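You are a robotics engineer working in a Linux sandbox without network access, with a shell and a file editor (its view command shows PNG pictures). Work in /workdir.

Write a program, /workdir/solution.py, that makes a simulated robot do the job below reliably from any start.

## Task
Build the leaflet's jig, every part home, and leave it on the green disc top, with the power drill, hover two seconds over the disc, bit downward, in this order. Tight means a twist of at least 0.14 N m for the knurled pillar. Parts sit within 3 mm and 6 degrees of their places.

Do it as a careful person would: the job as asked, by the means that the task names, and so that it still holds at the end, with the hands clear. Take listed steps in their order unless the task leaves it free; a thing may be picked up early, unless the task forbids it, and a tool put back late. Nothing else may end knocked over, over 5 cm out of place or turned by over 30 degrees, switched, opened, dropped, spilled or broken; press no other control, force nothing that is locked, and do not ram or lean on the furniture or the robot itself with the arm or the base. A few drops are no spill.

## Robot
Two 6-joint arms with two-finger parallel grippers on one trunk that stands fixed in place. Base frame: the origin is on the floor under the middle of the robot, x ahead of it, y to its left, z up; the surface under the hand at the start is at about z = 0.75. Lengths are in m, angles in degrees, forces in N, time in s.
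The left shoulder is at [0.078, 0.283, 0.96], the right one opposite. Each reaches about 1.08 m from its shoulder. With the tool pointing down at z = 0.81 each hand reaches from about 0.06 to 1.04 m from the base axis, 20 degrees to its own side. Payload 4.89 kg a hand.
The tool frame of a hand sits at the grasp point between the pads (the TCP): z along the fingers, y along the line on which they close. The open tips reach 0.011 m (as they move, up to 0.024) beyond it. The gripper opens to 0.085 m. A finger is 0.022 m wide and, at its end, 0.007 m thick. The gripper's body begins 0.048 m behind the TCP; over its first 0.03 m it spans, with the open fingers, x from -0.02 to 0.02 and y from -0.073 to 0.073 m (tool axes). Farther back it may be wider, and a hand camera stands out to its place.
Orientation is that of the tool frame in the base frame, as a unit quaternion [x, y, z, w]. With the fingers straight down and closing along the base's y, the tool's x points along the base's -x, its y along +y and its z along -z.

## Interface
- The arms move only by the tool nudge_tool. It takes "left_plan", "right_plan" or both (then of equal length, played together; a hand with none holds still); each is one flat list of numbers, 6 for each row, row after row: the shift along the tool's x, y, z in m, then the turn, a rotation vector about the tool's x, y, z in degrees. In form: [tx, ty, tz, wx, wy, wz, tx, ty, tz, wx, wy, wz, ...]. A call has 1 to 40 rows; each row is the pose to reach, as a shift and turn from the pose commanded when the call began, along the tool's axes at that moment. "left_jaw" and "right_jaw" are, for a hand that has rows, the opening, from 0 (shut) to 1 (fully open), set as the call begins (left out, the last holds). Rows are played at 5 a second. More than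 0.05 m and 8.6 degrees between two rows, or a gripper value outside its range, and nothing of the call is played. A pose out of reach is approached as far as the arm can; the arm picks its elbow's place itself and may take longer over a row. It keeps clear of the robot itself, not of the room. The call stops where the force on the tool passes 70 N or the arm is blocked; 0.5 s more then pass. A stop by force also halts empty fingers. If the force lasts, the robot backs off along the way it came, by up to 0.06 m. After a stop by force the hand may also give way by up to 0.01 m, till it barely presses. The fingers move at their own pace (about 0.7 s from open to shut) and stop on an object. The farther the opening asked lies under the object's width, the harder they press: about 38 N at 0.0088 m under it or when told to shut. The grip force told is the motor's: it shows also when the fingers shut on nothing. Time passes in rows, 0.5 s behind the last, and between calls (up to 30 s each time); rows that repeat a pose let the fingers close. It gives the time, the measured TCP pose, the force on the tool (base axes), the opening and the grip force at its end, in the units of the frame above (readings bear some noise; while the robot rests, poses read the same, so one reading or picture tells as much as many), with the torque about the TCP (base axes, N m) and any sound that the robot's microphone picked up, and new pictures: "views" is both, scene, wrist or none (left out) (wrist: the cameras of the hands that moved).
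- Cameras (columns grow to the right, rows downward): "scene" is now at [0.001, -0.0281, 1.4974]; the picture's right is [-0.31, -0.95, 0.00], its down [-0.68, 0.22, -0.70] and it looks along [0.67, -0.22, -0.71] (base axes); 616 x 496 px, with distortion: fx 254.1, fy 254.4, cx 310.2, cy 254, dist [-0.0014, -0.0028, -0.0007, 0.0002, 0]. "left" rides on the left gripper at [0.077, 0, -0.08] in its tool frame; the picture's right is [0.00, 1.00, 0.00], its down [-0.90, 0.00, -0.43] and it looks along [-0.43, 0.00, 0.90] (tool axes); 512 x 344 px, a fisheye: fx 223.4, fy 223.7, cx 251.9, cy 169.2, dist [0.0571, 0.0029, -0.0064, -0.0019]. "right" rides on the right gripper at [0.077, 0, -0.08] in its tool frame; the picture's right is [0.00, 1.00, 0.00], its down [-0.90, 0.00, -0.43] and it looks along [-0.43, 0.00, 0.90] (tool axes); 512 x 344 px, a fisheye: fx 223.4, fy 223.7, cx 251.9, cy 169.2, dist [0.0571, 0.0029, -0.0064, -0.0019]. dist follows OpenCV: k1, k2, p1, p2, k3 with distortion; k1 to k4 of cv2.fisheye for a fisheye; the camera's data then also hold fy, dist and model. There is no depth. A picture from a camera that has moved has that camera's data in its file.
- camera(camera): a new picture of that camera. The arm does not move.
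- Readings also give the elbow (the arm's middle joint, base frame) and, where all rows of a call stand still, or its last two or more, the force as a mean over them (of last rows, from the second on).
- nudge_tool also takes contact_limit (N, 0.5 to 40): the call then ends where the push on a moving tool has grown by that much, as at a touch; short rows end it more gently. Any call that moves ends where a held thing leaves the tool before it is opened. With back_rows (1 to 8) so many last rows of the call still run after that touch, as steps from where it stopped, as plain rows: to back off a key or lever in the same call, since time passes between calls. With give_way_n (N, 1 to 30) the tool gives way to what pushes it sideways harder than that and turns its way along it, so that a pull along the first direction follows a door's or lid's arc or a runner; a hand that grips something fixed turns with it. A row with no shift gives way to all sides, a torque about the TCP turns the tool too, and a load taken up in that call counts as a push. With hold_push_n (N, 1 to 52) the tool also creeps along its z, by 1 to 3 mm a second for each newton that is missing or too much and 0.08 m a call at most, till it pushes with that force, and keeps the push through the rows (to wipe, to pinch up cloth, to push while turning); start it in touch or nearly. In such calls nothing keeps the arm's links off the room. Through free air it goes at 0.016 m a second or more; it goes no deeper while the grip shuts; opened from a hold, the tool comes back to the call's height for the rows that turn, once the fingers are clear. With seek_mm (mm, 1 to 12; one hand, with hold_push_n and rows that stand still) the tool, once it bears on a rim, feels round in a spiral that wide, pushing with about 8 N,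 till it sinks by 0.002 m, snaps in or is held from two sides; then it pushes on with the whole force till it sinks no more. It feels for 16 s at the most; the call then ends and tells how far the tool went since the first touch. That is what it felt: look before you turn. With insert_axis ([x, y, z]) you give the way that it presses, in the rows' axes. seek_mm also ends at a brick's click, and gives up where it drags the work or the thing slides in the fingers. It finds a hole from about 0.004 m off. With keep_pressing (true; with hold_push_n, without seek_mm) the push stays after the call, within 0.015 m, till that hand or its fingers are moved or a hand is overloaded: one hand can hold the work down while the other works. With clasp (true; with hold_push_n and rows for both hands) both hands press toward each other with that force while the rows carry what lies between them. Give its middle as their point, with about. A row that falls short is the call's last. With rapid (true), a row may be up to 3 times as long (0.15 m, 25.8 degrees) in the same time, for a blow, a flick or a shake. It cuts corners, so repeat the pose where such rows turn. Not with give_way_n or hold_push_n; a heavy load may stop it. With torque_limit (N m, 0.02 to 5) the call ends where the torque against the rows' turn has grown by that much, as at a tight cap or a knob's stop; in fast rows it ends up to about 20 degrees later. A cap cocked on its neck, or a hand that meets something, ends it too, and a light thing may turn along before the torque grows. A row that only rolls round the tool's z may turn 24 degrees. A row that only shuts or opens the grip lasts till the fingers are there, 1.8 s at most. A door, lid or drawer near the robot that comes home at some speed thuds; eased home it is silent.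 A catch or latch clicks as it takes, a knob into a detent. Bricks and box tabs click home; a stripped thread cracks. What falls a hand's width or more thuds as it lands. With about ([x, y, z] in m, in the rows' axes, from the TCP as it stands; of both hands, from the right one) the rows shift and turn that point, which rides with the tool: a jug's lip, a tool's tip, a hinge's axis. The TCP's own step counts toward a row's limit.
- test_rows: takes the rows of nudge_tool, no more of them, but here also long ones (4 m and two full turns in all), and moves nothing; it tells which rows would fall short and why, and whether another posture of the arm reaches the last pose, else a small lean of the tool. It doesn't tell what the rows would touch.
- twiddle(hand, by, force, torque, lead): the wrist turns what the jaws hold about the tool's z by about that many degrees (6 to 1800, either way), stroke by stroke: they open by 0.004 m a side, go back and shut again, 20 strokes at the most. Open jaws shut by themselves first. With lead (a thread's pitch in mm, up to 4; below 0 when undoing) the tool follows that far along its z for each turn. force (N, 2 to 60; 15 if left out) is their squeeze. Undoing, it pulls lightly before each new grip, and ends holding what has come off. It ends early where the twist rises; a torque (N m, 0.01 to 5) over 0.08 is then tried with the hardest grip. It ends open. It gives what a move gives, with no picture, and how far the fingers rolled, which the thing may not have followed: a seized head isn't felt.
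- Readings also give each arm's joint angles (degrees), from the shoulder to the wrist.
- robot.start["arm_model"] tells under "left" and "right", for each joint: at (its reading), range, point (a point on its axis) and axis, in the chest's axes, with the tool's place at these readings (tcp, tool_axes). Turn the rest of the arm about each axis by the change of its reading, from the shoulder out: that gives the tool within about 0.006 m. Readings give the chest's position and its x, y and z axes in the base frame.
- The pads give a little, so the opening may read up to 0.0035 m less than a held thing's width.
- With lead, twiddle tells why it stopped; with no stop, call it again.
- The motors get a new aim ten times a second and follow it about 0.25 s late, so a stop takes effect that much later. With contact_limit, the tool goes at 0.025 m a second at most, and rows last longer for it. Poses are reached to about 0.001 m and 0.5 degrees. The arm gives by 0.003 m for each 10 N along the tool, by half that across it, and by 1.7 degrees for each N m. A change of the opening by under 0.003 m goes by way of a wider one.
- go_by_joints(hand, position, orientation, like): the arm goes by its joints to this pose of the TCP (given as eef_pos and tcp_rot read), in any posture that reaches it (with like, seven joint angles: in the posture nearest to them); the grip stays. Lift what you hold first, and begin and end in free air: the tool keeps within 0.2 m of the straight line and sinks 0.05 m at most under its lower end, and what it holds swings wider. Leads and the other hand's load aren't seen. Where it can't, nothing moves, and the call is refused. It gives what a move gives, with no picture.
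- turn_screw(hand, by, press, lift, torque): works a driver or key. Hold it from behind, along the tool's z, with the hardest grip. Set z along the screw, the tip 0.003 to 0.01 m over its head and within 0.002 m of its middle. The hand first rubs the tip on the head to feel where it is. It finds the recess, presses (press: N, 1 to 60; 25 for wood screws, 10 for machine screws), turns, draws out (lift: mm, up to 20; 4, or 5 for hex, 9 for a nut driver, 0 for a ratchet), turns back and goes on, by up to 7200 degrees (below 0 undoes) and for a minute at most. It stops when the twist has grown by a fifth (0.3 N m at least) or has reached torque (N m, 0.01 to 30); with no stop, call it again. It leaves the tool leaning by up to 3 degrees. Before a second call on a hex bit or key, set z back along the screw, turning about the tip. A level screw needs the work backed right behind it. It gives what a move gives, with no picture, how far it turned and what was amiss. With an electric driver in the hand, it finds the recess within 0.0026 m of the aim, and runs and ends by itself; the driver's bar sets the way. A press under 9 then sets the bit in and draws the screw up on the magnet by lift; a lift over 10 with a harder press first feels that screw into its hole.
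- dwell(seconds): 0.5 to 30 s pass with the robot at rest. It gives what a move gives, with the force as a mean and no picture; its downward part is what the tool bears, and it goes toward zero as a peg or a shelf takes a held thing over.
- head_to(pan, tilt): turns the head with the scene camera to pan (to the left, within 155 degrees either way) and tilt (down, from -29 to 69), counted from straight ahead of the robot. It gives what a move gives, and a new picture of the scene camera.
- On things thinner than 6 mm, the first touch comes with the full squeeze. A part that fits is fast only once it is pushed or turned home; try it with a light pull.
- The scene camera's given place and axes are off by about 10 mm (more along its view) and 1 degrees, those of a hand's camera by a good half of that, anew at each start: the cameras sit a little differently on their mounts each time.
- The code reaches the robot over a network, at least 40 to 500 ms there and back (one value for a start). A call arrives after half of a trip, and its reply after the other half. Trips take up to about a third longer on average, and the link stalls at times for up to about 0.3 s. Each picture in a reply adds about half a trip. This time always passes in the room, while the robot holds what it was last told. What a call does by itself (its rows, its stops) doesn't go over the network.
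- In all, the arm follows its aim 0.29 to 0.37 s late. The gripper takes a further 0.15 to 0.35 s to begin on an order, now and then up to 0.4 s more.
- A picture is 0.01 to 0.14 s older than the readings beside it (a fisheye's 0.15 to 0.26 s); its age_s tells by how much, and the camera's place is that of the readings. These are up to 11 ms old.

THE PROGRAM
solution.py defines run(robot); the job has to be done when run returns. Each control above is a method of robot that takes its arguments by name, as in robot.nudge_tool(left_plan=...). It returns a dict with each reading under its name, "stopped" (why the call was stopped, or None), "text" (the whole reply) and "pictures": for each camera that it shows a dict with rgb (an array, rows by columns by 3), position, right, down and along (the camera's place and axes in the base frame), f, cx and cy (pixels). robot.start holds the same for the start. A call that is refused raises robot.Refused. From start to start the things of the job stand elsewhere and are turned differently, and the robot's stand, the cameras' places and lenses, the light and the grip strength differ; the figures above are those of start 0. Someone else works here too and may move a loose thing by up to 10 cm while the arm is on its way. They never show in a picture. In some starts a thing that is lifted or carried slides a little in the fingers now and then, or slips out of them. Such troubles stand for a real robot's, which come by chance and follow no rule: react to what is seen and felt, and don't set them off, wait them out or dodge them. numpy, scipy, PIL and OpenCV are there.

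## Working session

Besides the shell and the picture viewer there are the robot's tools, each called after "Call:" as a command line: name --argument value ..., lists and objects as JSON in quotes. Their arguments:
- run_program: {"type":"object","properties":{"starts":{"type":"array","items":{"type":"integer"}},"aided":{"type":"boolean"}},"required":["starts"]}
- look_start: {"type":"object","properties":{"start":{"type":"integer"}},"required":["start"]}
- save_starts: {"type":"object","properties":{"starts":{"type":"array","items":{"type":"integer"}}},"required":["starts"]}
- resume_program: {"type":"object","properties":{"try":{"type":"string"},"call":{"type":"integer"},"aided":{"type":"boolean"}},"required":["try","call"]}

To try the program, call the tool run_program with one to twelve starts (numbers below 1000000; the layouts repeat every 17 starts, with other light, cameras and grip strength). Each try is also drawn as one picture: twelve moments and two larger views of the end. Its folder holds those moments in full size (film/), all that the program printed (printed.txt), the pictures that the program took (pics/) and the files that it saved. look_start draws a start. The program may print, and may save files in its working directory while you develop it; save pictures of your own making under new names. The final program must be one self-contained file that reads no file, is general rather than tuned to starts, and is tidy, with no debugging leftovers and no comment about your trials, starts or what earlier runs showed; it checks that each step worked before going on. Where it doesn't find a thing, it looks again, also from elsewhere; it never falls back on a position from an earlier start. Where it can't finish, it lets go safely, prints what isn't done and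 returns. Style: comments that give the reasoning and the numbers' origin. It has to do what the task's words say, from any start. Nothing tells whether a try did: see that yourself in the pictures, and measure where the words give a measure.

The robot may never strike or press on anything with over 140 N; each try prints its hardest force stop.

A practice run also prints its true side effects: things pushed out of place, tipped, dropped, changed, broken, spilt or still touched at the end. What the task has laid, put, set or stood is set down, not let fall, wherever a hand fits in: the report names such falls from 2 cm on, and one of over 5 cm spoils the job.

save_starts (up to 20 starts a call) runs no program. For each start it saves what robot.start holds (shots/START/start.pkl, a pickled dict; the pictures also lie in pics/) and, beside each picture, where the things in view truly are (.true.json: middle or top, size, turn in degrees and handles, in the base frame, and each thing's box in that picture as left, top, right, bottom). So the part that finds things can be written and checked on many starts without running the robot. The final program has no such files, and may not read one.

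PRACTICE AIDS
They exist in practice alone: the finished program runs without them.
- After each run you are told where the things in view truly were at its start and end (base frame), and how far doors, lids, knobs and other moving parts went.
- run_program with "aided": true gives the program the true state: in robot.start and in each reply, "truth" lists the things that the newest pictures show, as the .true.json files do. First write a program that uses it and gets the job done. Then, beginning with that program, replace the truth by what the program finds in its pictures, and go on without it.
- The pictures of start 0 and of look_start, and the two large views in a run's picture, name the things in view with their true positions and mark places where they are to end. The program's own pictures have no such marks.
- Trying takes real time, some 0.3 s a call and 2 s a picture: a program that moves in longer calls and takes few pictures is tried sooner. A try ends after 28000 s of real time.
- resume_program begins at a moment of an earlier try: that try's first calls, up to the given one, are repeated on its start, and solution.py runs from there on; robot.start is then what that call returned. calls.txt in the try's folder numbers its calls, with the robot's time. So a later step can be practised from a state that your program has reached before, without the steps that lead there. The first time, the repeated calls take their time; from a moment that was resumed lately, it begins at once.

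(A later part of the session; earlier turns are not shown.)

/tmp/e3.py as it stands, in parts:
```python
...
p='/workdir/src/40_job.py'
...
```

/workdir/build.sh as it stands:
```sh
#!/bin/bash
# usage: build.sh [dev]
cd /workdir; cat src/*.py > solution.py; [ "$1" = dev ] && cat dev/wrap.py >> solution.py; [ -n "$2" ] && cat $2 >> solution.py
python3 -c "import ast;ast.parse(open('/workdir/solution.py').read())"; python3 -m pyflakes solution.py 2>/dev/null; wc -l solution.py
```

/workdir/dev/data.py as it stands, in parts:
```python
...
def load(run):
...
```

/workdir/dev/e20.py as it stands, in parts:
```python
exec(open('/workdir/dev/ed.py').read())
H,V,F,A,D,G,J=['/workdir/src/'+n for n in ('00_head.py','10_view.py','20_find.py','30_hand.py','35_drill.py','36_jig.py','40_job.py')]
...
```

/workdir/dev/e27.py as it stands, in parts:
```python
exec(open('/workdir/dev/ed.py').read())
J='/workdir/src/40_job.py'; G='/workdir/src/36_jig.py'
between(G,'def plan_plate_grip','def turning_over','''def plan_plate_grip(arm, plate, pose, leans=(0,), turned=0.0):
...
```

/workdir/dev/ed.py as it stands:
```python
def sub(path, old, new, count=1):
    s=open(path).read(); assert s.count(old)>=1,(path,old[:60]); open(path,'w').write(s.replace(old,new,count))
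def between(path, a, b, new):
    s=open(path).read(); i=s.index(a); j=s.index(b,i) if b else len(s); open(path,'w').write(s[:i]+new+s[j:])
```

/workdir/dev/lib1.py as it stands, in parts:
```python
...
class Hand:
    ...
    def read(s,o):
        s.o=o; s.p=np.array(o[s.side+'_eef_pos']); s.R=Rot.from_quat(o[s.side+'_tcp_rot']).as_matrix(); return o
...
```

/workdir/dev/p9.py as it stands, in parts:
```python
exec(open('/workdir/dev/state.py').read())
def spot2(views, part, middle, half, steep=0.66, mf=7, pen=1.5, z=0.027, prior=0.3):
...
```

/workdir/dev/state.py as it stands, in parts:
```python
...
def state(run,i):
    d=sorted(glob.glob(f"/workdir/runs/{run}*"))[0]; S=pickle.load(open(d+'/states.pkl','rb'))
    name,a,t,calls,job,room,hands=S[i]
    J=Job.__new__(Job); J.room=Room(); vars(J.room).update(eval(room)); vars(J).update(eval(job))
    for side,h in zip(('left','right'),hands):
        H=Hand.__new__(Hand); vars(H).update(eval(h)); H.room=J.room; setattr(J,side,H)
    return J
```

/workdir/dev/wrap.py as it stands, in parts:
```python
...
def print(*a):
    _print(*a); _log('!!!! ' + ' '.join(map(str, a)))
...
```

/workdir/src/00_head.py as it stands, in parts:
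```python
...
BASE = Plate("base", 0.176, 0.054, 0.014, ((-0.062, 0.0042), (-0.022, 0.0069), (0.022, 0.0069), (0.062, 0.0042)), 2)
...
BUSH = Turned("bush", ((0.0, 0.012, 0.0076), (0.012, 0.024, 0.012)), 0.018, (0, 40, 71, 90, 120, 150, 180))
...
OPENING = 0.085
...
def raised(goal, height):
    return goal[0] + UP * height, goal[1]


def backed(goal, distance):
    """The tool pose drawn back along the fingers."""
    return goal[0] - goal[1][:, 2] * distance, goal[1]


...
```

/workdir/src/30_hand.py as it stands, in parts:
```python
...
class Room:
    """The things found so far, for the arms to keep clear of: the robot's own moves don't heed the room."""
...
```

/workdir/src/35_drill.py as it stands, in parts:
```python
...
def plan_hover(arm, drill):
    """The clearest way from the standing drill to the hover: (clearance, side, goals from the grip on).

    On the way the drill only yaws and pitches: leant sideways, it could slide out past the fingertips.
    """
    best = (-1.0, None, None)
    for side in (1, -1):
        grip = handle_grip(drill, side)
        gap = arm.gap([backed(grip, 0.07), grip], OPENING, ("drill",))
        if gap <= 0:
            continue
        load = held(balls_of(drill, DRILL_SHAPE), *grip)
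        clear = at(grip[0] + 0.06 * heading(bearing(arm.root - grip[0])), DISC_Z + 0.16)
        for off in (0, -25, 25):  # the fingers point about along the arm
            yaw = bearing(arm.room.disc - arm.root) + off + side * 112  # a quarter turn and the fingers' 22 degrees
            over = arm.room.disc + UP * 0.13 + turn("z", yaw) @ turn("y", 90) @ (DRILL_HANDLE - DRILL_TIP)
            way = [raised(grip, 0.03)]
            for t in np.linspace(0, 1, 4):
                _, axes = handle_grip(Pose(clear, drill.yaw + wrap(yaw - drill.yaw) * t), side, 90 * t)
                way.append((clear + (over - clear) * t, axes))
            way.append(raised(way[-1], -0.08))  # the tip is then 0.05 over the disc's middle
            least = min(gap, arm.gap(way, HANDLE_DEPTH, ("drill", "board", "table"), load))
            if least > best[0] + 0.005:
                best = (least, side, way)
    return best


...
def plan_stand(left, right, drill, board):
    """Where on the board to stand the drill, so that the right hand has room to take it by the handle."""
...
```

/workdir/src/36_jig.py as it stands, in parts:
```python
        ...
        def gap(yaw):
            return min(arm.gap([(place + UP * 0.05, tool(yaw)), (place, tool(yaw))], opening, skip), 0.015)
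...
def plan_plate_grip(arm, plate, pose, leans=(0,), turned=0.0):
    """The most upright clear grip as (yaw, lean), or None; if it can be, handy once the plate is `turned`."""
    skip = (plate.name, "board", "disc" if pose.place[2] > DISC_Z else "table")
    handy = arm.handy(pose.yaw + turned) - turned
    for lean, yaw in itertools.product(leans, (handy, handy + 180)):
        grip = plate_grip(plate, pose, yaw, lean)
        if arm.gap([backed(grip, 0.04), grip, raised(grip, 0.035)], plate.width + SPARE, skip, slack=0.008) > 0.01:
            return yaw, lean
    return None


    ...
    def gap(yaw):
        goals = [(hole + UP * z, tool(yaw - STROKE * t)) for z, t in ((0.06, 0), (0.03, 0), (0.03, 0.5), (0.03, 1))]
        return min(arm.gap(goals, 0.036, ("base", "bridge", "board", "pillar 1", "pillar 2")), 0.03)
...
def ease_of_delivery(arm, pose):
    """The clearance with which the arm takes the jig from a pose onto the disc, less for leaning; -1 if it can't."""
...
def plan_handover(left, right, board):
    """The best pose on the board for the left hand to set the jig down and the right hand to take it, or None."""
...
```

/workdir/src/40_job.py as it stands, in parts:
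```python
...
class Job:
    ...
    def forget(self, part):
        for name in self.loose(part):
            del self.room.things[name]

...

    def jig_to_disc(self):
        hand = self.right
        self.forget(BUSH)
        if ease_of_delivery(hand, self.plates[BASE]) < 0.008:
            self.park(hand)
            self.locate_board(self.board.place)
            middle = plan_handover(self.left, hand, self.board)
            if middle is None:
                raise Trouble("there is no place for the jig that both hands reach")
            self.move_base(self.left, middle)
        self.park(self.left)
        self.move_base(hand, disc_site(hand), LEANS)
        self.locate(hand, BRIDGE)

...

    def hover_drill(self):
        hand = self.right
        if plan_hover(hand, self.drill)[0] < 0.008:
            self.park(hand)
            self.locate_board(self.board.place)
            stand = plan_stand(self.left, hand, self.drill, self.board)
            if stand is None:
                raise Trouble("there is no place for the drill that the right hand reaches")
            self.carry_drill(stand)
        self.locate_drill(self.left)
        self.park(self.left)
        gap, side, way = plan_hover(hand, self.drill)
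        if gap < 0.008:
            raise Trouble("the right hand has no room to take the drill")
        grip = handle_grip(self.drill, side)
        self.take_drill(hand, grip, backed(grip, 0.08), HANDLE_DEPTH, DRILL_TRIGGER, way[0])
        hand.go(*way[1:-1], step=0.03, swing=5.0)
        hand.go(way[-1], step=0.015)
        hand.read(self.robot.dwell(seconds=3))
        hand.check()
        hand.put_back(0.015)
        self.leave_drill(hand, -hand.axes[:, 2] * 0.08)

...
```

```bash
cd /workdir && sed -n 178,402p src/40_job.py
```

```text
            board = views and spot_board(views, near)
            if board:
                self.board = board
                self.room.things["board"] = board, BOARD_SHAPE
                return
        raise Trouble("the board is not in sight")

    def balance(self, hand, views):
        hand.balance = white_balance(views[1 % len(views)], self.board)
        for view in views:
            view.balance = hand.balance

    def loose(self, part):
        """The names of the loose parts of a kind, the nearest to the base first."""
        names = [name for name in self.room.things if name.startswith(part.name)]
        return sorted(names, key=lambda name: apart(self.room.things[name][0].place, self.plates[BASE].place))

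    def forget(self, part):
        for name in self.loose(part):
            del self.room.things[name]

    def note_loose(self, views, ruled_out=()):
        """Notes the likeliest places of the parts that are still to be fitted."""
        fitted = [(*self.hole(*fit) + UP * 0.008, 0.013) for fit in self.fitted]
        known = np.vstack([balls_of(self.drill, DRILL_SHAPE)] + fitted)
        grid = level_grid(self.board.place + (-0.05, -0.04, 0), (0.3, 0.4), 0, 0.0015)
        grid[..., 2] = self.supports(grid) + PILLAR.middle
        for part in (PILLAR, BUSH):
            self.forget(part)
            found = [place for place in spot_parts(views, part, grid, known)
                     if all(apart(place, other) > 0.025 for other in ruled_out)]
            for n, place in enumerate(found[:2 - sum(fit[0] is part for fit in self.fitted)]):
                self.note_part(part, f"{part.name} {n + 1}", place)
        self.unsure = False

    def find_part(self, part):
        """The name and lie of a loose part. After a mishap, and where none is found, the hand looks round."""
        ruled_out = []
        sweeps = [(-0.08, 0.37), (-0.18, 0.29), (0.02, 0.29), (-0.12, 0.25), (0.12, 0.37)]  # (x from the board, height)
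        for sweep in sweeps if self.unsure else [None] + sweeps:
            views = sweep and self.overview(self.board.place + (sweep[0], 0, 0), sweep[1])
            if views and sweep is sweeps[0]:
                self.locate_board(self.board.place, views)
            for _ in range(2 if views else 1):
                if views:
                    self.note_loose(views, ruled_out)
                for name in self.loose(part)[:1]:
                    near = self.room.things.pop(name)[0].place
                    lie = self.inspect(part, near)
                    if lie:
                        self.note_part(part, name, lie.middle)
                        return name, lie
                    ruled_out.append(near)
        raise Trouble(f"no {part.name} is in sight")

    def inspect(self, part, near):
        """Two near looks, from straight above and aslant, tell how a part lies there, if one does."""
        views = [self.left.look_at(near, (0.17, 0.22, 0.3), yaws, (0,), sight=sight)
                 for yaws, sight in (((0, -45, 45), 0), ((-45, 0, 45, -90), 30))]
        if not all(views):
            return None
        floors = set(self.supports(near + np.array([0.02 * heading(yaw) for yaw in range(0, 360, 45)])))
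        lie, scores = fit_part(views, part, resting(part, near, floors), 0.018)
        if np.mean(scores) < 0.14 or min(scores) < PART_SHOWS:
            return None
        return None if any(apart(lie.middle, self.hole(*fit)) < 0.01 for fit in self.fitted) else lie

    def hole(self, part, index):
        plate = BASE if part is PILLAR else BRIDGE
        return hole_of(plate, self.plates[plate], index)

    def locate(self, hand, plate):
        """Looks at a plate from near by, and returns that view.

        If it isn't there, the hand looks from farther off and other sides, then over all the board and the disc.
        """
        for middle, distances, off in ((None, NEAR, 0), (None, (0.3, 0.38, 0.45), 40), (None, (0.38, 0.45), -30),
                                       (self.board.place, (0.38, 0.45), 0), (self.room.disc, (0.3, 0.38), 0)):
            guess = self.plates[plate]
            if middle is not None:
                guess = Pose(middle + UP * (guess.place[2] - self.floor(guess.place)), guess.yaw)
            for _ in range(2):  # a plate that is found elsewhere gets another look
                yaws = np.add((hand.handy(guess.yaw), -45 * hand.outward, 0), off)
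                view = hand.look_at(guess.place, distances, yaws, sides=(0.0, 0.06, -0.06))
                pose = view and match_plate(view, plate, guess, self.floor)
                if not pose:
                    break
                self.note(plate, pose)
                if apart(pose.place, guess.place) < 0.03 and distances is NEAR:
                    return view
                guess, distances, off = pose, NEAR, 0
        raise Trouble(f"the {plate.name} is not in sight")

    def confirm(self, hand, plate):
        """A last picture from just over a plate, as someone may have moved it meanwhile."""
        pose = match_plate(hand.look(), plate, self.plates[plate], self.floor, 0.1)
        if pose is None or apart(pose.place, self.plates[plate].place) > 0.004:
            raise Trouble(f"the {plate.name} is no longer where it was")

    def search_drill(self, hand, near, facing):
        """Pictures from both sides of the bit show both marks; more are taken till they do."""
        views = []
        for off, distances in ((22, (0.3, 0.36, 0.44)), (-22, (0.3, 0.36, 0.44)), (-50, (0.33, 0.42, 0.5)),
                               (45, (0.33, 0.42, 0.5)), (0, (0.45, 0.55)), (-80, (0.4, 0.5))):
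            views += filter(None, [hand.look_at(near + UP * 0.16, distances, (facing + off,), (20, 35), sight=25)])
            for floor in (TABLE_Z, BOARD_Z):
                pose = spot_drill(views, floor)
                if pose and self.floor(pose.place) == floor:
                    return pose
        raise Trouble("the drill is not in sight")

    # ------------------------------------------------------------ taking things

    def take_part(self, part):
        """Grips a loose part from above. One that has fallen over or is hemmed in is first stood on a free spot."""
        hand = self.left
        name, lie = self.find_part(part)
        # A pillar that stands on its pin looks nearly as one on its thread does, but it won't go in.
        on_top = lie.middle[2] - self.supports(lie.middle) > part.middle - 0.003  # not sunk in a hole
        if self.misfits > 1 and tilt_of(lie.axis) < 9 and on_top:
            self.misfits, lie = 0, Lie(lie.middle + UP * (extent(part, -UP) - part.middle), -UP)
        for _ in range(4):
            under = "board" if self.floor(lie.middle) == BOARD_Z else "table"
            plan = tilt_of(lie.axis) < 9 and plan_part_grip(hand, part, lie, (name, under))
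            if plan:
                self.approach_part(part, name, lie, *plan)
                hand.grasp(plan[0], name, 2 * part.steps[1][2], 3)
                return
            lie = self.inspect(part, self.stand_up(part, name, lie))
            if lie is None:
                break
            self.note_part(part, name, lie.middle)
        raise Trouble(f"the {name} does not stand")

    def approach_part(self, part, name, lie, grip, opening):
        hand = self.left
        hand.travel(backed(grip, 0.05), opening)
        if PartSight(hand.look(), part).scores(lie, CUBE * 0.0005).max() < PART_SHOWS:
            raise Trouble(f"the {name} is no longer where it was")
        hand.go(backed(grip, 0.03), step=0.02)

    def spots(self, name):
        """Free places for a part: on the board's front strip, between its holes, and on the table before it.

        Those within the leaning gripper's sweep, 0.11, of the drill's bit come last.
        """
        spots = [within(self.board, (x, y, 0)) for x in (-0.08, -0.05) for y in (-0.065, 0, 0.065)]
        spots += [at(within(self.board, (-0.17, y, 0)), TABLE_Z) for y in (-0.07, 0, 0.07)]
        spots = [spot for spot in spots if self.room.gap(np.array([[*spot, 0]]), (name, "board", "table")) > 0.03]
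        place, bit = self.room.things[name][0].place, within(self.drill, DRILL_TIP)
        return sorted(spots, key=lambda spot: (apart(spot, bit) < 0.11, -spot[2], apart(spot, place)))

    def stand_up(self, part, name, lie):
        """Returns where the part was set down."""
        hand = self.left
        plan = plan_righting(hand, part, lie, name, self.spots(name))
        if plan is None:
            raise Trouble(f"there is no room to take the {name}")
        grip, way, opening = plan
        self.approach_part(part, name, lie, grip, opening)
        hand.grasp(grip, name, 0.03, 3, doubt=0.018)  # any grip on it will do
        hand.carry_low(*way)
        hand.set_down(way[-1], 0.008)
        middle = hand.place + hand.axes[:, 2] * (TIPS - 0.004)
        hand.go(backed(hand.now, 0.05), step=0.02)
        return middle

    def take_plate(self, hand, plate, leans=(0,)):
        """Grips a plate across its middle. Returns the hand's yaw and lean."""
        if self.hindered and not self.bridged:
            self.draw_bridge_away()
        self.hindered = True
        top = BRIDGE if self.bridged else plate  # the bridge hides most of the base
        view = self.locate(hand, top)
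        if plate is BRIDGE:
            self.note_face(view)
        pose = self.plates[plate]
        style = plan_plate_grip(hand, plate, pose, leans, (self.plates[BASE].yaw - pose.yaw) * (not self.face_down))
        if style is None:
            raise Trouble(f"there is no room to grip the {plate.name}")
        grip = plate_grip(plate, pose, *style)
        hand.travel(backed(grip, 0.05), plate.width + SPARE)
        self.confirm(hand, top)
        hand.go(backed(grip, 0.03), step=0.02)
        hand.grasp(grip, plate.name, plate.width, 6 if self.bridged else 3)
        self.hindered = False
        return style

    def note_face(self, view):
        """Bushes don't click into the bridge's underside, and a fall may have turned it over, or end for end.

        Two pictures of one face agree by 0.6 and more, of different faces by 0.3 at most.
        """
        place, yaw = self.plates[BRIDGE]
        pattern = mottling(view, self.plates[BRIDGE])
        same, ends_changed = pattern @ self.top_face, pattern[::-1] @ self.top_face
        if ends_changed > max(same, 0.45):
            self.note(BRIDGE, Pose(place, yaw + 180))
        self.face_down = max(same, ends_changed) < 0.45 and "bridge" in self.fallen

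    def turn_bridge_over(self, yaw):
        """Lays the held bridge down where there is room, and turns it over there. `yaw` is the hand's."""
        hand = self.left
        gap, pose, way = plan_turning(hand, self.board)
        if gap < 0.006:
            raise Trouble("there is no room to turn the bridge over")
        goal = plate_grip(BRIDGE, pose, yaw + wrap(pose.yaw - yaw, 180))
        hand.carry_low(goal)
        hand.set_down(goal, 0.012)
        self.note(BRIDGE, pose)
        hand.go(raised(hand.now, 0.05), step=0.02)
        hand.travel(backed(way[0], 0.05))
        hand.grasp(way[0], "bridge", BRIDGE.width, 4)
        if hand.go(*way[1:-1], step=0.01, swing=4.0, contact_limit=15):
            raise Trouble("the bridge does not pivot")
        hand.set_down(way[-1], 0.012)
        self.note(BRIDGE, pose)
        hand.go(raised(hand.now, 0.05), step=0.02)

    def draw_bridge_away(self):
        """If the bridge lies close to the base or leans on it, shut fingertips draw it away.

        0.085 from the base's line, there is room for the open fingers between the two.
        """
        hand, base, near = self.left, self.plates[BASE], self.plates[BRIDGE].place
```

```bash
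cd /workdir && cat src/30_hand.py
```

```text
# ---------------------------------------------------------------- the room and the arms

CLEARANCE = 0.008  # of a thing that is carried low: the arm cuts a corner by half of that


class Room:
    """The things found so far, for the arms to keep clear of: the robot's own moves don't heed the room."""

    def __init__(self):
        self.disc = None
        self.things = {}  # name: (pose, shape)

    def gap(self, balls, skip=()):
        """The least distance of balls (rows of x, y, z, radius) from all things but those named."""
        points = balls[:, :3]
        gaps = [points[:, 2] - (0 if "table" in skip else TABLE_Z)]
        if self.disc is not None and "disc" not in skip:
            out, over = np.linalg.norm(points[:, :2] - self.disc[:2], axis=1), points[:, 2] - DISC_Z
            shoulder = 0.6 * (out - DISC_TOP_RADIUS) + 0.8 * over - 0.015  # a cone that covers the rounded edge
            gaps.append(np.max([out - DISC_RADIUS, over, shoulder], 0))
        for name, (pose, shape) in self.things.items():
            local = (points - pose.place) @ turn("z", pose.yaw)
            for middle, half, rounding in () if name in skip else shape:
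                over = abs(local - middle) - half
                gaps.append(np.linalg.norm(np.maximum(over, 0), axis=1) + np.minimum(over.max(1), 0) - rounding)
        return float((np.min(gaps, 0) - balls[:, 3]).min())


def balls_of(pose, shape):
    """Balls that fill a shape so closely that no part fits between them."""
    balls = []
    for middle, half, rounding in shape:
        lines = [np.linspace(-h, h, int(np.ceil(2 * h / (0.015 + 3 * rounding))) + 1) for h in half]
        balls += [(*within(pose, np.add(middle, spot)), rounding) for spot in itertools.product(*lines)]
    return np.array(balls)


def moved(balls, place, axes):
    return np.hstack([balls[:, :3] @ axes.T + place, balls[:, 3:]])


def held(balls, place, axes):
    """Balls in the axes of the tool that holds them."""
    return np.hstack([(balls[:, :3] - place) @ axes, balls[:, 3:]])


def gripper_balls(width, slack):
    """Balls that cover the gripper's body, its camera and its fingers, in the tool's axes.

    The fingertips' balls are smaller by `slack`: they may come that much nearer to things than the rest.
    """
    tip = finger_reach(width)
    balls = [(0, 0, -0.1, 0.037), (0.082, 0, -0.095, 0.024), (0.05, 0, -0.1, 0.018), (-0.038, 0, -0.098, 0.02)]
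    for side in (-1, 1):
        balls += [(x, side * (width / 2 + 0.004), tip - back, 0.004 - slack)
                  for x in (-0.007, 0.007) for back in (0.004, 0.018)]
        balls += [(0, side * (width / 2 + 0.008), tip - 0.036, 0.015), (0, side * (width / 2 + 0.014), -0.045, 0.02),
                  (0, side * 0.05, -0.068, 0.023), (0, side * 0.018, -0.068, 0.023)]
    return np.array(balls)


class Arm:
    """Reach and clearance of one arm. A goal is a tool pose, (place, axes).

    From the robot's arm model: upper arm 0.425 and forearm 0.392 long, a step of 0.134 inward, a neck of 0.1,
    and 0.242 from the wrist's middle to the TCP. The arm keeps its elbow up, as it starts.
    """

    def __init__(self, start, side, room):
        self.side, self.room = side, room
        self.root = np.add(start["arm_model"][side]["point"][0], start["chest position"])
        self.outward = np.sign(self.root[1])
        self.place = None  # of the TCP
        self.load = np.zeros((0, 4))  # what the hand carries, as balls in the tool's axes

    def handy(self, yaw):
        """Of the two yaws at which the fingers close along the same line, the one that turns the wrist less."""
        return wrap(yaw + 20 * self.outward, 180) - 20 * self.outward

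    def posture(self, place, axes):
        """The last joint's angle, and balls that cover the links, or None where the arm can't work."""
        wrist = place - 0.242 * axes[:, 2]
        span = max(apart(wrist, self.root), 0.2)
        out = heading(bearing(wrist - self.root) + self.outward * np.degrees(np.arcsin(0.134 / span)))
        left = np.array([-out[1], out[0], 0])
        neck = np.cross(axes[:, 2], left)
        square = np.linalg.norm(neck)  # near zero, two wrist joints line up
        neck /= square + 1e-9
        roll = np.degrees(np.arctan2(neck @ axes[:, 1], -neck @ axes[:, 0]))
        knuckle = wrist - 0.1 * neck
        end = knuckle + self.outward * 0.134 * left
        reach = np.linalg.norm(end - self.root)
        if span < 0.25 or square < 0.35 or abs(roll) > 172 or not 0.2 < reach < 0.808:  # just within the limits
            return roll, None
        along = (end - self.root) / reach
        part = (0.425 ** 2 - 0.392 ** 2 + reach ** 2) / (2 * reach)
        elbow = self.root + along * part + np.cross(along, left) * np.sqrt(0.425 ** 2 - part ** 2)
        links = ((elbow, end, 10, 0.045), (end + self.outward * 0.02 * left, knuckle, 5, 0.045),
                 (knuckle - 0.025 * neck, wrist, 4, 0.045),
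                 (wrist - 0.025 * axes[:, 2], place - 0.13 * axes[:, 2], 5, 0.043))  # (from, to, balls, radius)
        return roll, np.vstack([np.linspace((*a, r), (*b, r), n) for a, b, n, r in links])

    def route(self, goals, step=0.045, swing=8.0):
        """Rows from the first goal through the others, within the robot's limits of 0.05 m and 8.6 degrees."""
        rows = []
        for (p, a), (q, b) in zip(goals, goals[1:]):
            # The shortest turn may cross the last joint's end stop: then that joint's share is laid out apart.
            first, last = self.posture(p, a)[0], self.posture(q, b)[0]
            if abs(last - first) < 120:
                first = last = 0.0
            a = a @ turn("z", -first)
            rotation = Rotation.from_matrix(a.T @ b @ turn("z", -last)).as_rotvec()
            angle = np.degrees(np.linalg.norm(rotation)) + abs(last - first)
            n = int(max(np.linalg.norm(q - p) / step, angle / swing)) + 1
            for t in np.arange(1, n + 1) / n:
                axes = a @ Rotation.from_rotvec(rotation * t).as_matrix() @ turn("z", first + (last - first) * t)
                rows.append((p + (q - p) * t, axes))
        return rows

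    def gap(self, goals, width, skip=(), load=None, slack=0.0):
        """The least clearance on the way through the goals; -1 out of reach. The gripper may touch `skip`."""
        gripper = np.vstack([gripper_balls(width, slack), self.load if load is None else load])
        rolls = [self.posture(*goal)[0] for goal in goals]
        if load is not None and np.any(abs(np.diff(rolls)) >= 120):  # the wrist would unwind and tip the load
            return -1.0
        least, before = 1.0, None
        for place, axes in goals[:1] + self.route(goals, 0.025, 12.0):
            roll, links = self.posture(place, axes)
            if links is not None and (before is None or abs(roll - before) < 90):
                least = min(least, self.room.gap(links))
            elif place is not self.place:  # where the arm stands, it may be a little beyond the planning's limits
                return -1.0
            least = min(least, self.room.gap(moved(gripper, place, axes), skip))
            before = roll
        return least

    def way(self, start, goal, *body):
        """Goals of a clear way, or None: straight, else slantwise up, over the things or round them.

        `body` is what `gap` takes after its goals.
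        """
        ends = min(self.gap([start], *body), self.gap([goal], *body)) - 0.002
        back = heading(bearing(self.root - goal[0]))
        ways = [[goal]]
        ways += [[(at(start[0] + (goal[0] - start[0]) * t, goal[0][2]), goal[1]), goal] for t in (0.5, 0.35, 0.2)]
        ways += [[(at(place + back * away, max(place[2], z)), axes) for place, axes in (start, goal)] + [goal]
                 for z in (0.86, 0.89, 0.92, 0.96, 1.04, 1.12) for away in (0.0, 0.08, 0.16)]
        return next((way for need in (0.02, 0.008) for way in ways
                     if self.gap([start] + way, *body) > np.clip(ends, -0.01, need)), None)


# opening: before the grip. weight: the push that shows that the thing is borne. entry: its pose and shape.
# miss: from the planned grip to the TCP, in the tool's axes.
Hold = namedtuple("Hold", "grip opening width weight entry miss")


class Hand(Arm):
    """Moves, grips and looks."""

    def __init__(self, robot, side, room):
        super().__init__(robot.start, side, room)
        self.robot = robot
        self.mount, self.balance = np.zeros(6), np.ones(3)
        self.heard = ""
        self.thing = None  # the name of what it holds
        self.hold = None
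        self.trail = []  # the goals that it has passed with that thing
        self.lost = None  # (name, place) of what last fell out of the fingers
        self.read(robot.start)

    def read(self, reply):
        self.reply = reply
        self.place = np.array(reply[self.side + "_eef_pos"])
        self.axes = Rotation.from_quat(reply[self.side + "_tcp_rot"]).as_matrix()
        self.aim = self.now  # the commanded pose, from which the robot counts its rows
        self.width = reply[self.side + "_width"]
        self.force = np.array(reply.get(self.side + "_mean force", reply[self.side + "_wrist_force"]))
        self.twist = -np.dot(reply[self.side + "_ft_torque"], self.axes[:, 2])  # that the hand puts on, round its z
        self.heard += "".join(line for line in reply["text"].split("\n") if line.startswith("heard"))

    @property
    def now(self):
        return self.place, self.axes

    def play(self, rows, opening=None, **options):
        """Plays rows of shifts and turns in the tool's axes. Returns why the call stopped, or None."""
        options[self.side + "_plan"] = [float(v) for row in rows for v in row]
        if opening is not None:
            options[self.side + "_jaw"] = float(np.clip(opening / OPENING, 0, 1))
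        place, axes = self.aim
        place, axes = place + axes @ rows[-1][:3], axes @ Rotation.from_rotvec(rows[-1][3:], degrees=True).as_matrix()
        try:
            self.read(self.robot.nudge_tool(**options))
        except self.robot.Refused as why:
            raise Trouble(f"a move was refused: {why}") from None
        # Each move ends with a fresh error of about 0.001, so only a larger miss corrects the aim at once.
        miss = np.linalg.norm(place - self.place)
        if not self.reply["stopped"] and "hold_push_n" not in options and miss < 0.01:
            self.aim = place + (self.place - place) * np.interp(miss, (0.0018, 0.003), (0.25, 0.8)), axes
        return self.reply["stopped"]

    def go(self, *goals, step=0.045, swing=8.0, opening=None, **options):
        """Straight lines through the goals. Only a move that was meant to touch may be stopped."""
        left = goals
        while left:
            start, start_axes = self.aim
            rows = self.route([self.aim, *left], step, swing)
            count = min(39, int(160 / swing)) if len(rows) > 20 else 20  # a call turns by less than a half turn
            rows, left = rows[:count] + rows[-1:] * (len(rows) <= count), rows[count:]
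            stopped = self.play([(*(place - start) @ start_axes,
                                  *Rotation.from_matrix(start_axes.T @ axes).as_rotvec(degrees=True))
                                 for place, axes in rows], opening, **options)
            if self.thing:
                self.trail += rows[:np.argmin([np.linalg.norm(p - self.place) for p, _ in rows])] if stopped else rows
            self.check()
            if stopped and not options:
                raise Trouble(f"the {self.side} hand was stopped: {stopped}")
            if stopped:
                return stopped
        return None

    def travel(self, goal, opening=None, **pace):
        way = self.way(self.now, goal, max(self.width, opening or 0))
        if way is None:
            raise Trouble(f"the {self.side} hand has no clear way")
        self.go(*way, opening=opening, **pace)

    def carry_low(self, *goals):
        """Carries the held thing over the goals' places, slowly and close over all that lies between.

        A turned part that falls even 0.05 can roll off the table. Carried low, it stays where it slips.
        """
        balls = np.vstack([gripper_balls(self.width, 0), self.load])

        def lowest(place, axes):
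            around = np.vstack([moved(balls, at(place, 0) + CLEARANCE * heading(a), axes) for a in range(0, 360, 90)])
            z = TABLE_Z
            while (gap := self.room.gap(around + (0, 0, z, 0))) < CLEARANCE - 1e-4:
                z += max(CLEARANCE - gap, 0.001)
            return at(place, z), axes

        rows = [lowest(*row) for row in [self.aim] + self.route([self.aim, *goals], CLEARANCE, 4.0)]
        # Each step is cleared by a little more than the last, as the thing may have slid down meanwhile.
        rows = [raised(row, 0.15 * max(row[0][2] - rows[0][0][2], 0)) for row in rows]
        if max(place[2] for place, _ in rows) > self.place[2] + 0.1 or self.gap(rows, self.width) < 0.003:
            self.go(raised(self.aim, 0.025), step=0.01)  # something tall is in the way
            self.travel(raised(goals[-1], 0.025))
            return
        self.go(rows[0], step=0.01)
        if self.go(*rows[1:], contact_limit=4):
            raise Trouble(f"the {self.thing} met something on its way")

    def feel(self, shift, limit):
        """Moves till it pushes with `limit`; rows of 0.003 end that gently. Tells whether it touched."""
        return self.go((self.aim[0] + shift, self.aim[1]), step=0.003, swing=4.0, contact_limit=limit) is not None

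    def rest(self, opening=None, rows=3, **options):
        return self.play(np.zeros((rows, 6)), opening, **options)

    def holds(self, width, doubt=0.0055):
        """The pads give by up to 0.0035, and a thing may sit a little askew."""
        return abs(self.width - width) < doubt and self.reply[self.side + "_grasp_force"] > 8

    def grasp(self, grip, thing, width, weight, doubt=0.0055):
        """Feels its way to the grip from just before it, and shuts the fingers.

        0.0095 under the width gives the full grip. If the thing slips, the fingers then can't snap at a part of it.
        """
        if self.feel(grip[0] - self.aim[0], 6) and (grip[0] - self.place) @ grip[1][:, 2] > 0.004:
            raise Trouble(f"the fingers met something on the way to the {thing}")
        opening = self.width
        self.rest(width - doubt - 0.004)
        if not self.holds(width, doubt):
            self.rest(opening)
            raise Trouble(f"the fingers missed the {thing}")
        miss = (self.place - grip[0]) @ self.axes * (1, 0, 1)  # along y the fingers centre the thing
        self.hold = Hold(grip, opening, self.width, weight, self.room.things.pop(thing), miss)
        self.thing, self.load, self.trail = thing, held(balls_of(*self.hold.entry), *self.now), []

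    def placing(self, goal):
        """The goal that brings the held thing to where the planned grip would have it."""
        return goal[0] + goal[1] @ self.hold.miss, goal[1]

    def check(self):
        """After each move: is the thing still between the fingers?"""
        thing = self.thing
        if thing is None or self.holds(self.hold.width):
            return
        self.rest()  # the fingers may still be on their way
        if self.width > 0.004 and self.holds(self.width):
            self.hold = self.hold._replace(width=self.width)
            raise Trouble(f"the {thing} shifted in the fingers")
        self.lost = thing, self.place
        self.let_go(self.hold.opening)
        raise Trouble(f"the {thing} slipped out of the fingers")

    def let_go(self, opening):
        self.thing, self.load = None, self.load[:0]
        self.rest(opening)

    def set_down(self, goal, doubt):
        """Lowers the thing till something bears its weight, and lets go if that is within `doubt` of the goal."""
        goal, weight = self.placing(goal), self.hold.weight
        self.go((at(goal[0], self.aim[0][2]), goal[1]), step=0.015, swing=4.0)
        if not self.feel(goal[0] - UP * (0.011 + GIVE * weight) - self.aim[0], weight):
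            raise Trouble(f"nothing bears the {self.thing}")
        slid = self.place[2] - goal[0][2]
        if slid > doubt:
            raise Trouble(f"something lies under the {self.thing}")
        if slid > 0.004:  # it settles between loosened fingers, which go back to where they are known to come free
            self.let_go(self.width + 0.008)
            self.feel(-UP * slid, 8)
        self.let_go(self.hold.opening)

    def put_back(self, higher):
        """Retraces the way that the held thing came, and sets it down where it was taken."""
        thing, grip = self.thing, self.hold.grip
        trail = list(itertools.takewhile(lambda goal: np.linalg.norm(goal[0] - self.place) > 0.02, self.trail))
        way = [raised(goal, higher) for goal in trail[::-1] if apart(goal[0], grip[0]) > 0.003]
        self.go(raised(self.aim, 2 * higher), step=0.01)  # a call of its own: a cut corner would jam a part in its hole
        self.go(*way, step=0.05, swing=8.5)
        self.set_down(grip, 0.04)
        self.room.things[thing] = self.hold.entry

    def withdraw(self):
        """Draws the empty hand back till a fallen part, 0.03 high, is cleared, or its body nears something overhead."""
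        balls = gripper_balls(self.width, 0)
        whole, body = ([self.room.gap(moved(some, *backed(self.now, cm / 100))) for cm in range(13)]
                       for some in (balls, balls[balls[:, 2] < -0.04]))
        cm = next((cm for cm in range(12) if whole[cm] > 0.03 or body[cm + 1] < min(body[cm], 0.005)), 12)
        if cm:
            self.go(backed(self.now, cm / 100), step=0.02)

    def look(self):
        reply = self.robot.camera(camera=self.side)
        return View(reply["pictures"][self.side], self.mount, self.balance, self.width)

    def look_at(self, target, distances, yaws, leans=(0, 15, 30), sides=(0.0,), sight=10):
        """A picture from the first clear pose that has the target `sight` degrees off the fingers' direction.

        The picture's middle lies at 25 degrees; beyond it the fingers begin to hide things.
        """
        for distance, lean, side, yaw in itertools.product(distances, leans, sides, yaws):
            axes = tool(yaw, lean)
            goal = target + axes @ ((0, side, 0) - CAMERA_AT - distance * turn("y", -sight) @ UP), axes
            if self.gap([goal], OPENING) > 0.02 and self.way(self.now, goal, self.width):
                self.travel(goal)
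                if self.width < 0.065:  # the fingers would hide the picture's middle
                    self.rest(OPENING)
                return self.look()
        return None
```

```bash
cd /workdir && cat dev/state.py dev/q47.py dev/ev.sh; ls runs | tail -30; ls runs/036_start112
```

```text
exec(open('/workdir/dev/vw.py').read().split("if __name__")[0])
exec(compile(open('/workdir/src/40_job.py').read(),'40_job','exec'))
def state(run,i):
    d=sorted(glob.glob(f"/workdir/runs/{run}*"))[0]; S=pickle.load(open(d+'/states.pkl','rb'))
    name,a,t,calls,job,room,hands=S[i]
    J=Job.__new__(Job); J.room=Room(); vars(J.room).update(eval(room)); vars(J).update(eval(job))
    for side,h in zip(('left','right'),hands):
        H=Hand.__new__(Hand); vars(H).update(eval(h)); H.room=J.room; setattr(J,side,H)
    return J
exec(open('/workdir/dev/vw.py').read().split("if __name__")[0])
import json
S=pickle.load(open(sorted(glob.glob('/workdir/shots/*/start.pkl'))[0],'rb'))
j=json.load(open('/workdir/runs/036_start115/pics/333_right.json'))
axes=np.array([j['right'],j['down'],j['along']]).T@np.array([[0,1,0],np.cross(CAMERA_ALONG,[0,1,0]),CAMERA_ALONG])
u,_,v=np.linalg.svd(axes); axes=u@v
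tcp=np.array(j['position'])-axes@CAMERA_AT; print('pre-grip',tcp,bearing(axes[:,1])-90,tilt_of(-axes[:,2]))
arm=Arm(S,'right',Room()); ax=tool(bearing(axes[:,1])-90)
for d in (-0.002,0,0.001,0.002,0.003,0.004,0.005,0.006):
    p=tcp+d*heading(bearing(tcp-arm.root))
    print(d,[arm.posture(at(p,z),ax)[1] is not None for z in (0.7915+0.04,0.7915+0.05)])
#!/bin/bash
# ev.sh RUN PATTERN BEFORE AFTER [nth]: log lines round a message
f=$(ls -d /workdir/runs/$1*|sort|head -1)/log.txt
n=$(grep -n -- "$2" $f | sed -n "${5:-1}p" | cut -d: -f1)
sed -n "$((n>$3?n-$3:1)),$((n+$4))p" $f | sed -E 's#[a-z_]+/([a-z_]+/[a-z_]+ n=)#\1#; s#[a-z_]+/([a-z_]+/[a-z_]+ n=)#\1#; s#[a-z_]+/([a-z_]+/[a-z_]+ n=)#\1#; s/, /,/g; s/contact_limit/cl/; s/torque_limit/tl/; s/hold_push_n/push/; s/^ +//; s/(view [0-9]+) .*/\1/; s/stopped in row/row/; s/ \((left|right) hand\)//; s/the force on the tool changed by as much as was asked.*/touch/; s/; the commanded.*//' | cut -c1-${W:-190}
033_start80
033_start82
033_start83
033_start85
034_start65
034_start68
034_start70
034_start71
034_start72
034_start73
034_start76
034_start83
035_start65
035_start74
035_start75
035_start76
035_start77
035_start87
036_start112
036_start113
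036_start114
036_start115
036_start116
036_start117
036_start118
036_start119
036_start120
036_start121
036_start122
036_start123
calls.txt
film.png
printed.txt
solution.py
```

```bash
cd /workdir && python3 - <<'E'
exec(open('dev/ed.py').read())
sub('src/36_jig.py','arm.gap([backed(grip, 0.04), grip, raised(grip, 0.035)]','arm.gap([backed(grip, 0.05), grip, raised(grip, 0.035)]')
sub('src/35_drill.py','arm.gap([backed(grip, 0.07), grip], OPENING','arm.gap([backed(grip, 0.08), grip], OPENING')
E
diff -r src src_v26; ls runs/*/states.pkl | wc -l; ls runs/*/states.pkl | tail -40; cat dev/vw.py | head -40
```

```text
diff -r src/35_drill.py src_v26/35_drill.py
41c41
<         gap = arm.gap([backed(grip, 0.08), grip], OPENING, ("drill",))
---
>         gap = arm.gap([backed(grip, 0.07), grip], OPENING, ("drill",))
diff -r src/36_jig.py src_v26/36_jig.py
91c91
<         if arm.gap([backed(grip, 0.05), grip, raised(grip, 0.035)], plate.width + SPARE, skip, slack=0.008) > 0.01:
---
>         if arm.gap([backed(grip, 0.04), grip, raised(grip, 0.035)], plate.width + SPARE, skip, slack=0.008) > 0.01:
117
runs/031_start68/states.pkl
runs/031_start69/states.pkl
runs/031_start70/states.pkl
runs/031_start71/states.pkl
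runs/031_start72/states.pkl
runs/031_start73/states.pkl
runs/032_start78/states.pkl
runs/032_start79/states.pkl
runs/032_start80/states.pkl
runs/032_start81/states.pkl
runs/032_start82/states.pkl
runs/032_start83/states.pkl
runs/032_start84/states.pkl
runs/032_start85/states.pkl
runs/032_start86/states.pkl
runs/032_start88/states.pkl
runs/032_start90/states.pkl
runs/032_start93/states.pkl
runs/033_start61/states.pkl
runs/033_start63/states.pkl
runs/033_start65/states.pkl
runs/033_start67/states.pkl
runs/033_start80/states.pkl
runs/033_start82/states.pkl
runs/033_start83/states.pkl
runs/033_start85/states.pkl
runs/034_start65/states.pkl
runs/034_start68/states.pkl
runs/034_start70/states.pkl
runs/034_start71/states.pkl
runs/034_start72/states.pkl
runs/034_start73/states.pkl
runs/034_start76/states.pkl
runs/034_start83/states.pkl
runs/035_start65/states.pkl
runs/035_start74/states.pkl
runs/035_start75/states.pkl
runs/035_start76/states.pkl
runs/035_start77/states.pkl
runs/035_start87/states.pkl
exec(open('/workdir/dev/data.py').read())
def views(run):
    d=sorted(glob.glob(f"/workdir/runs/{run}*"))[0]; L=pickle.load(open(d+'/views.pkl','rb'))
    return [View(l['pic'],l['mount'],l['balance'],l['width']) for l in L],L
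def bgr(v): return v.raw[...,::-1].astype(np.uint8)
if __name__=='__main__' and len(sys.argv)>2:
    V,L=views(sys.argv[1]); idx=[int(a) for a in sys.argv[4:]]
    mont([bgr(V[i]) for i in idx],'/workdir/pics/m.png',int(sys.argv[2]),float(sys.argv[3]))
```

```bash
cd /workdir && cat > dev/q48.py <<'E'
exec(open('/workdir/dev/state.py').read())
import os, re
from multiprocessing import Pool
def one(d):
    run=os.path.basename(d); out=[]
    try:
        S=pickle.load(open(d+'/states.pkl','rb'))
        names=[s[0] for s in S]
        def st(i):
            name,a,t,calls,job,room,hands=S[i]
            J=Job.__new__(Job); J.room=Room(); vars(J.room).update(eval(room)); vars(J).update(eval(job))
            for side,h in zip(('left','right'),hands):
                H=Hand.__new__(Hand); vars(H).update(eval(h)); H.room=J.room; setattr(J,side,H)
            return J
        if 'jig_to_disc' in names:
            J=st(names.index('jig_to_disc')); J.forget(BUSH)
            e=ease_of_delivery(J.right,J.plates[BASE])
            m=plan_handover(J.left,J.right,J.board)
            out.append(f"ease {e:.3f} handover {'none' if m is None else round(ease_of_delivery(J.right,m),3)}")
        if 'hover_drill' in names:
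            J=st(names.index('hover_drill'))
            g=plan_hover(J.right,J.drill)[0]
            s=plan_stand(J.left,J.right,J.drill,J.board)
            out.append(f"hover {g:.3f} stand {'none' if s is None else round(plan_hover(J.right,s)[0],3)}")
    except Exception as e:
        out.append('ERR '+repr(e)[:60])
    return int(run.split('start')[1])%17,run,' | '.join(out)
ds=sorted(os.path.dirname(p) for p in glob.glob('/workdir/runs/0[23]*/states.pkl'))
with Pool(os.cpu_count()) as p: R=sorted(p.map(one,ds))
seen={}
for l,r,o in R:
    if o and 'ERR' not in o:
        seen[l]=seen.get(l,0)+1
        if seen[l]<=2 or 'none' in o: print(l,r,o)
print(seen,sum('ERR' in o for _,_,o in R))
E
nproc; time OMP_NUM_THREADS=1 python3 dev/q48.py
```

```text
2
0 022_start34 ease -1.000 handover 0.018 | hover -1.000 stand 0.016
0 026_start51 ease -1.000 handover 0.018 | hover -1.000 stand 0.025
1 022_start35 ease -1.000 handover 0.018 | hover -1.000 stand 0.036
1 027_start52 ease -1.000 handover 0.018 | hover -1.000 stand 0.036
2 026_start53 ease -1.000 handover 0.018 | hover -1.000 stand 0.036
2 031_start70 ease -1.000 handover 0.018
3 026_start54 ease -1.000 handover 0.018 | hover -1.000 stand 0.02
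3 031_start71 ease -1.000 handover 0.018
4 020_start38 ease 0.016 handover 0.018 | hover -1.000 stand 0.036
4 021_start38 ease 0.014 handover 0.018 | hover -1.000 stand 0.036
5 021_start5 ease -1.000 handover 0.018 | hover -1.000 stand 0.036
5 027_start56 ease -1.000 handover 0.018 | hover -1.000 stand 0.036
6 026_start57 ease -1.000 handover 0.018 | hover -1.000 stand 0.036
7 022_start41 ease 0.016 handover 0.018 | hover -1.000 stand 0.036
7 027_start58 ease 0.016 handover 0.018 | hover -1.000 stand 0.036
8 020_start25 ease -1.000 handover 0.018 | hover -1.000 stand 0.023
8 022_start42 ease -1.000 handover 0.018 | hover -1.000 stand 0.023
9 026_start43 ease -1.000 handover 0.018 | hover -1.000 stand 0.036
9 030_start60 ease -1.000 handover 0.018
10 027_start44 ease -1.000 handover 0.018 | hover -1.000 stand 0.036
10 030_start61 ease -1.000 handover 0.018
11 026_start45 ease -1.000 handover 0.018 | hover -1.000 stand 0.018
11 030_start62 ease -1.000 handover 0.018
12 021_start12 ease -1.000 handover 0.018 | hover -1.000 stand 0.036
12 027_start46 ease 0.016 handover 0.018 | hover -1.000 stand 0.032
13 022_start13 ease -1.000 handover 0.018 | hover -1.000 stand 0.036
13 027_start47 ease -1.000 handover 0.016 | hover -1.000 stand 0.036
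14 020_start31 ease -1.000 handover 0.018 | hover -1.000 stand 0.036
14 021_start31 ease -1.000 handover 0.018 | hover -1.000 stand 0.036
15 022_start15 ease -1.000 handover 0.018 | hover -1.000 stand 0.029
15 031_start66 ease -1.000 handover 0.018
16 022_start16 ease -1.000 handover 0.018 | hover -1.000 stand 0.036
16 027_start50 ease -1.000 handover 0.018 | hover -1.000 stand 0.036
{0: 5, 1: 4, 2: 3, 3: 4, 4: 5, 5: 4, 6: 1, 7: 3, 8: 5, 9: 3, 10: 3, 11: 3, 12: 3, 13: 4, 14: 6, 15: 4, 16: 4} 0
real	1m6.091s
user	2m9.198s
sys	0m0.234s
```

```bash
cd /workdir && ./build.sh && awk 'length>120' solution.py | wc -l && cp solution.py old/solution_037.py && cp -r src src_v27
```

```text
1957 solution.py
0
```

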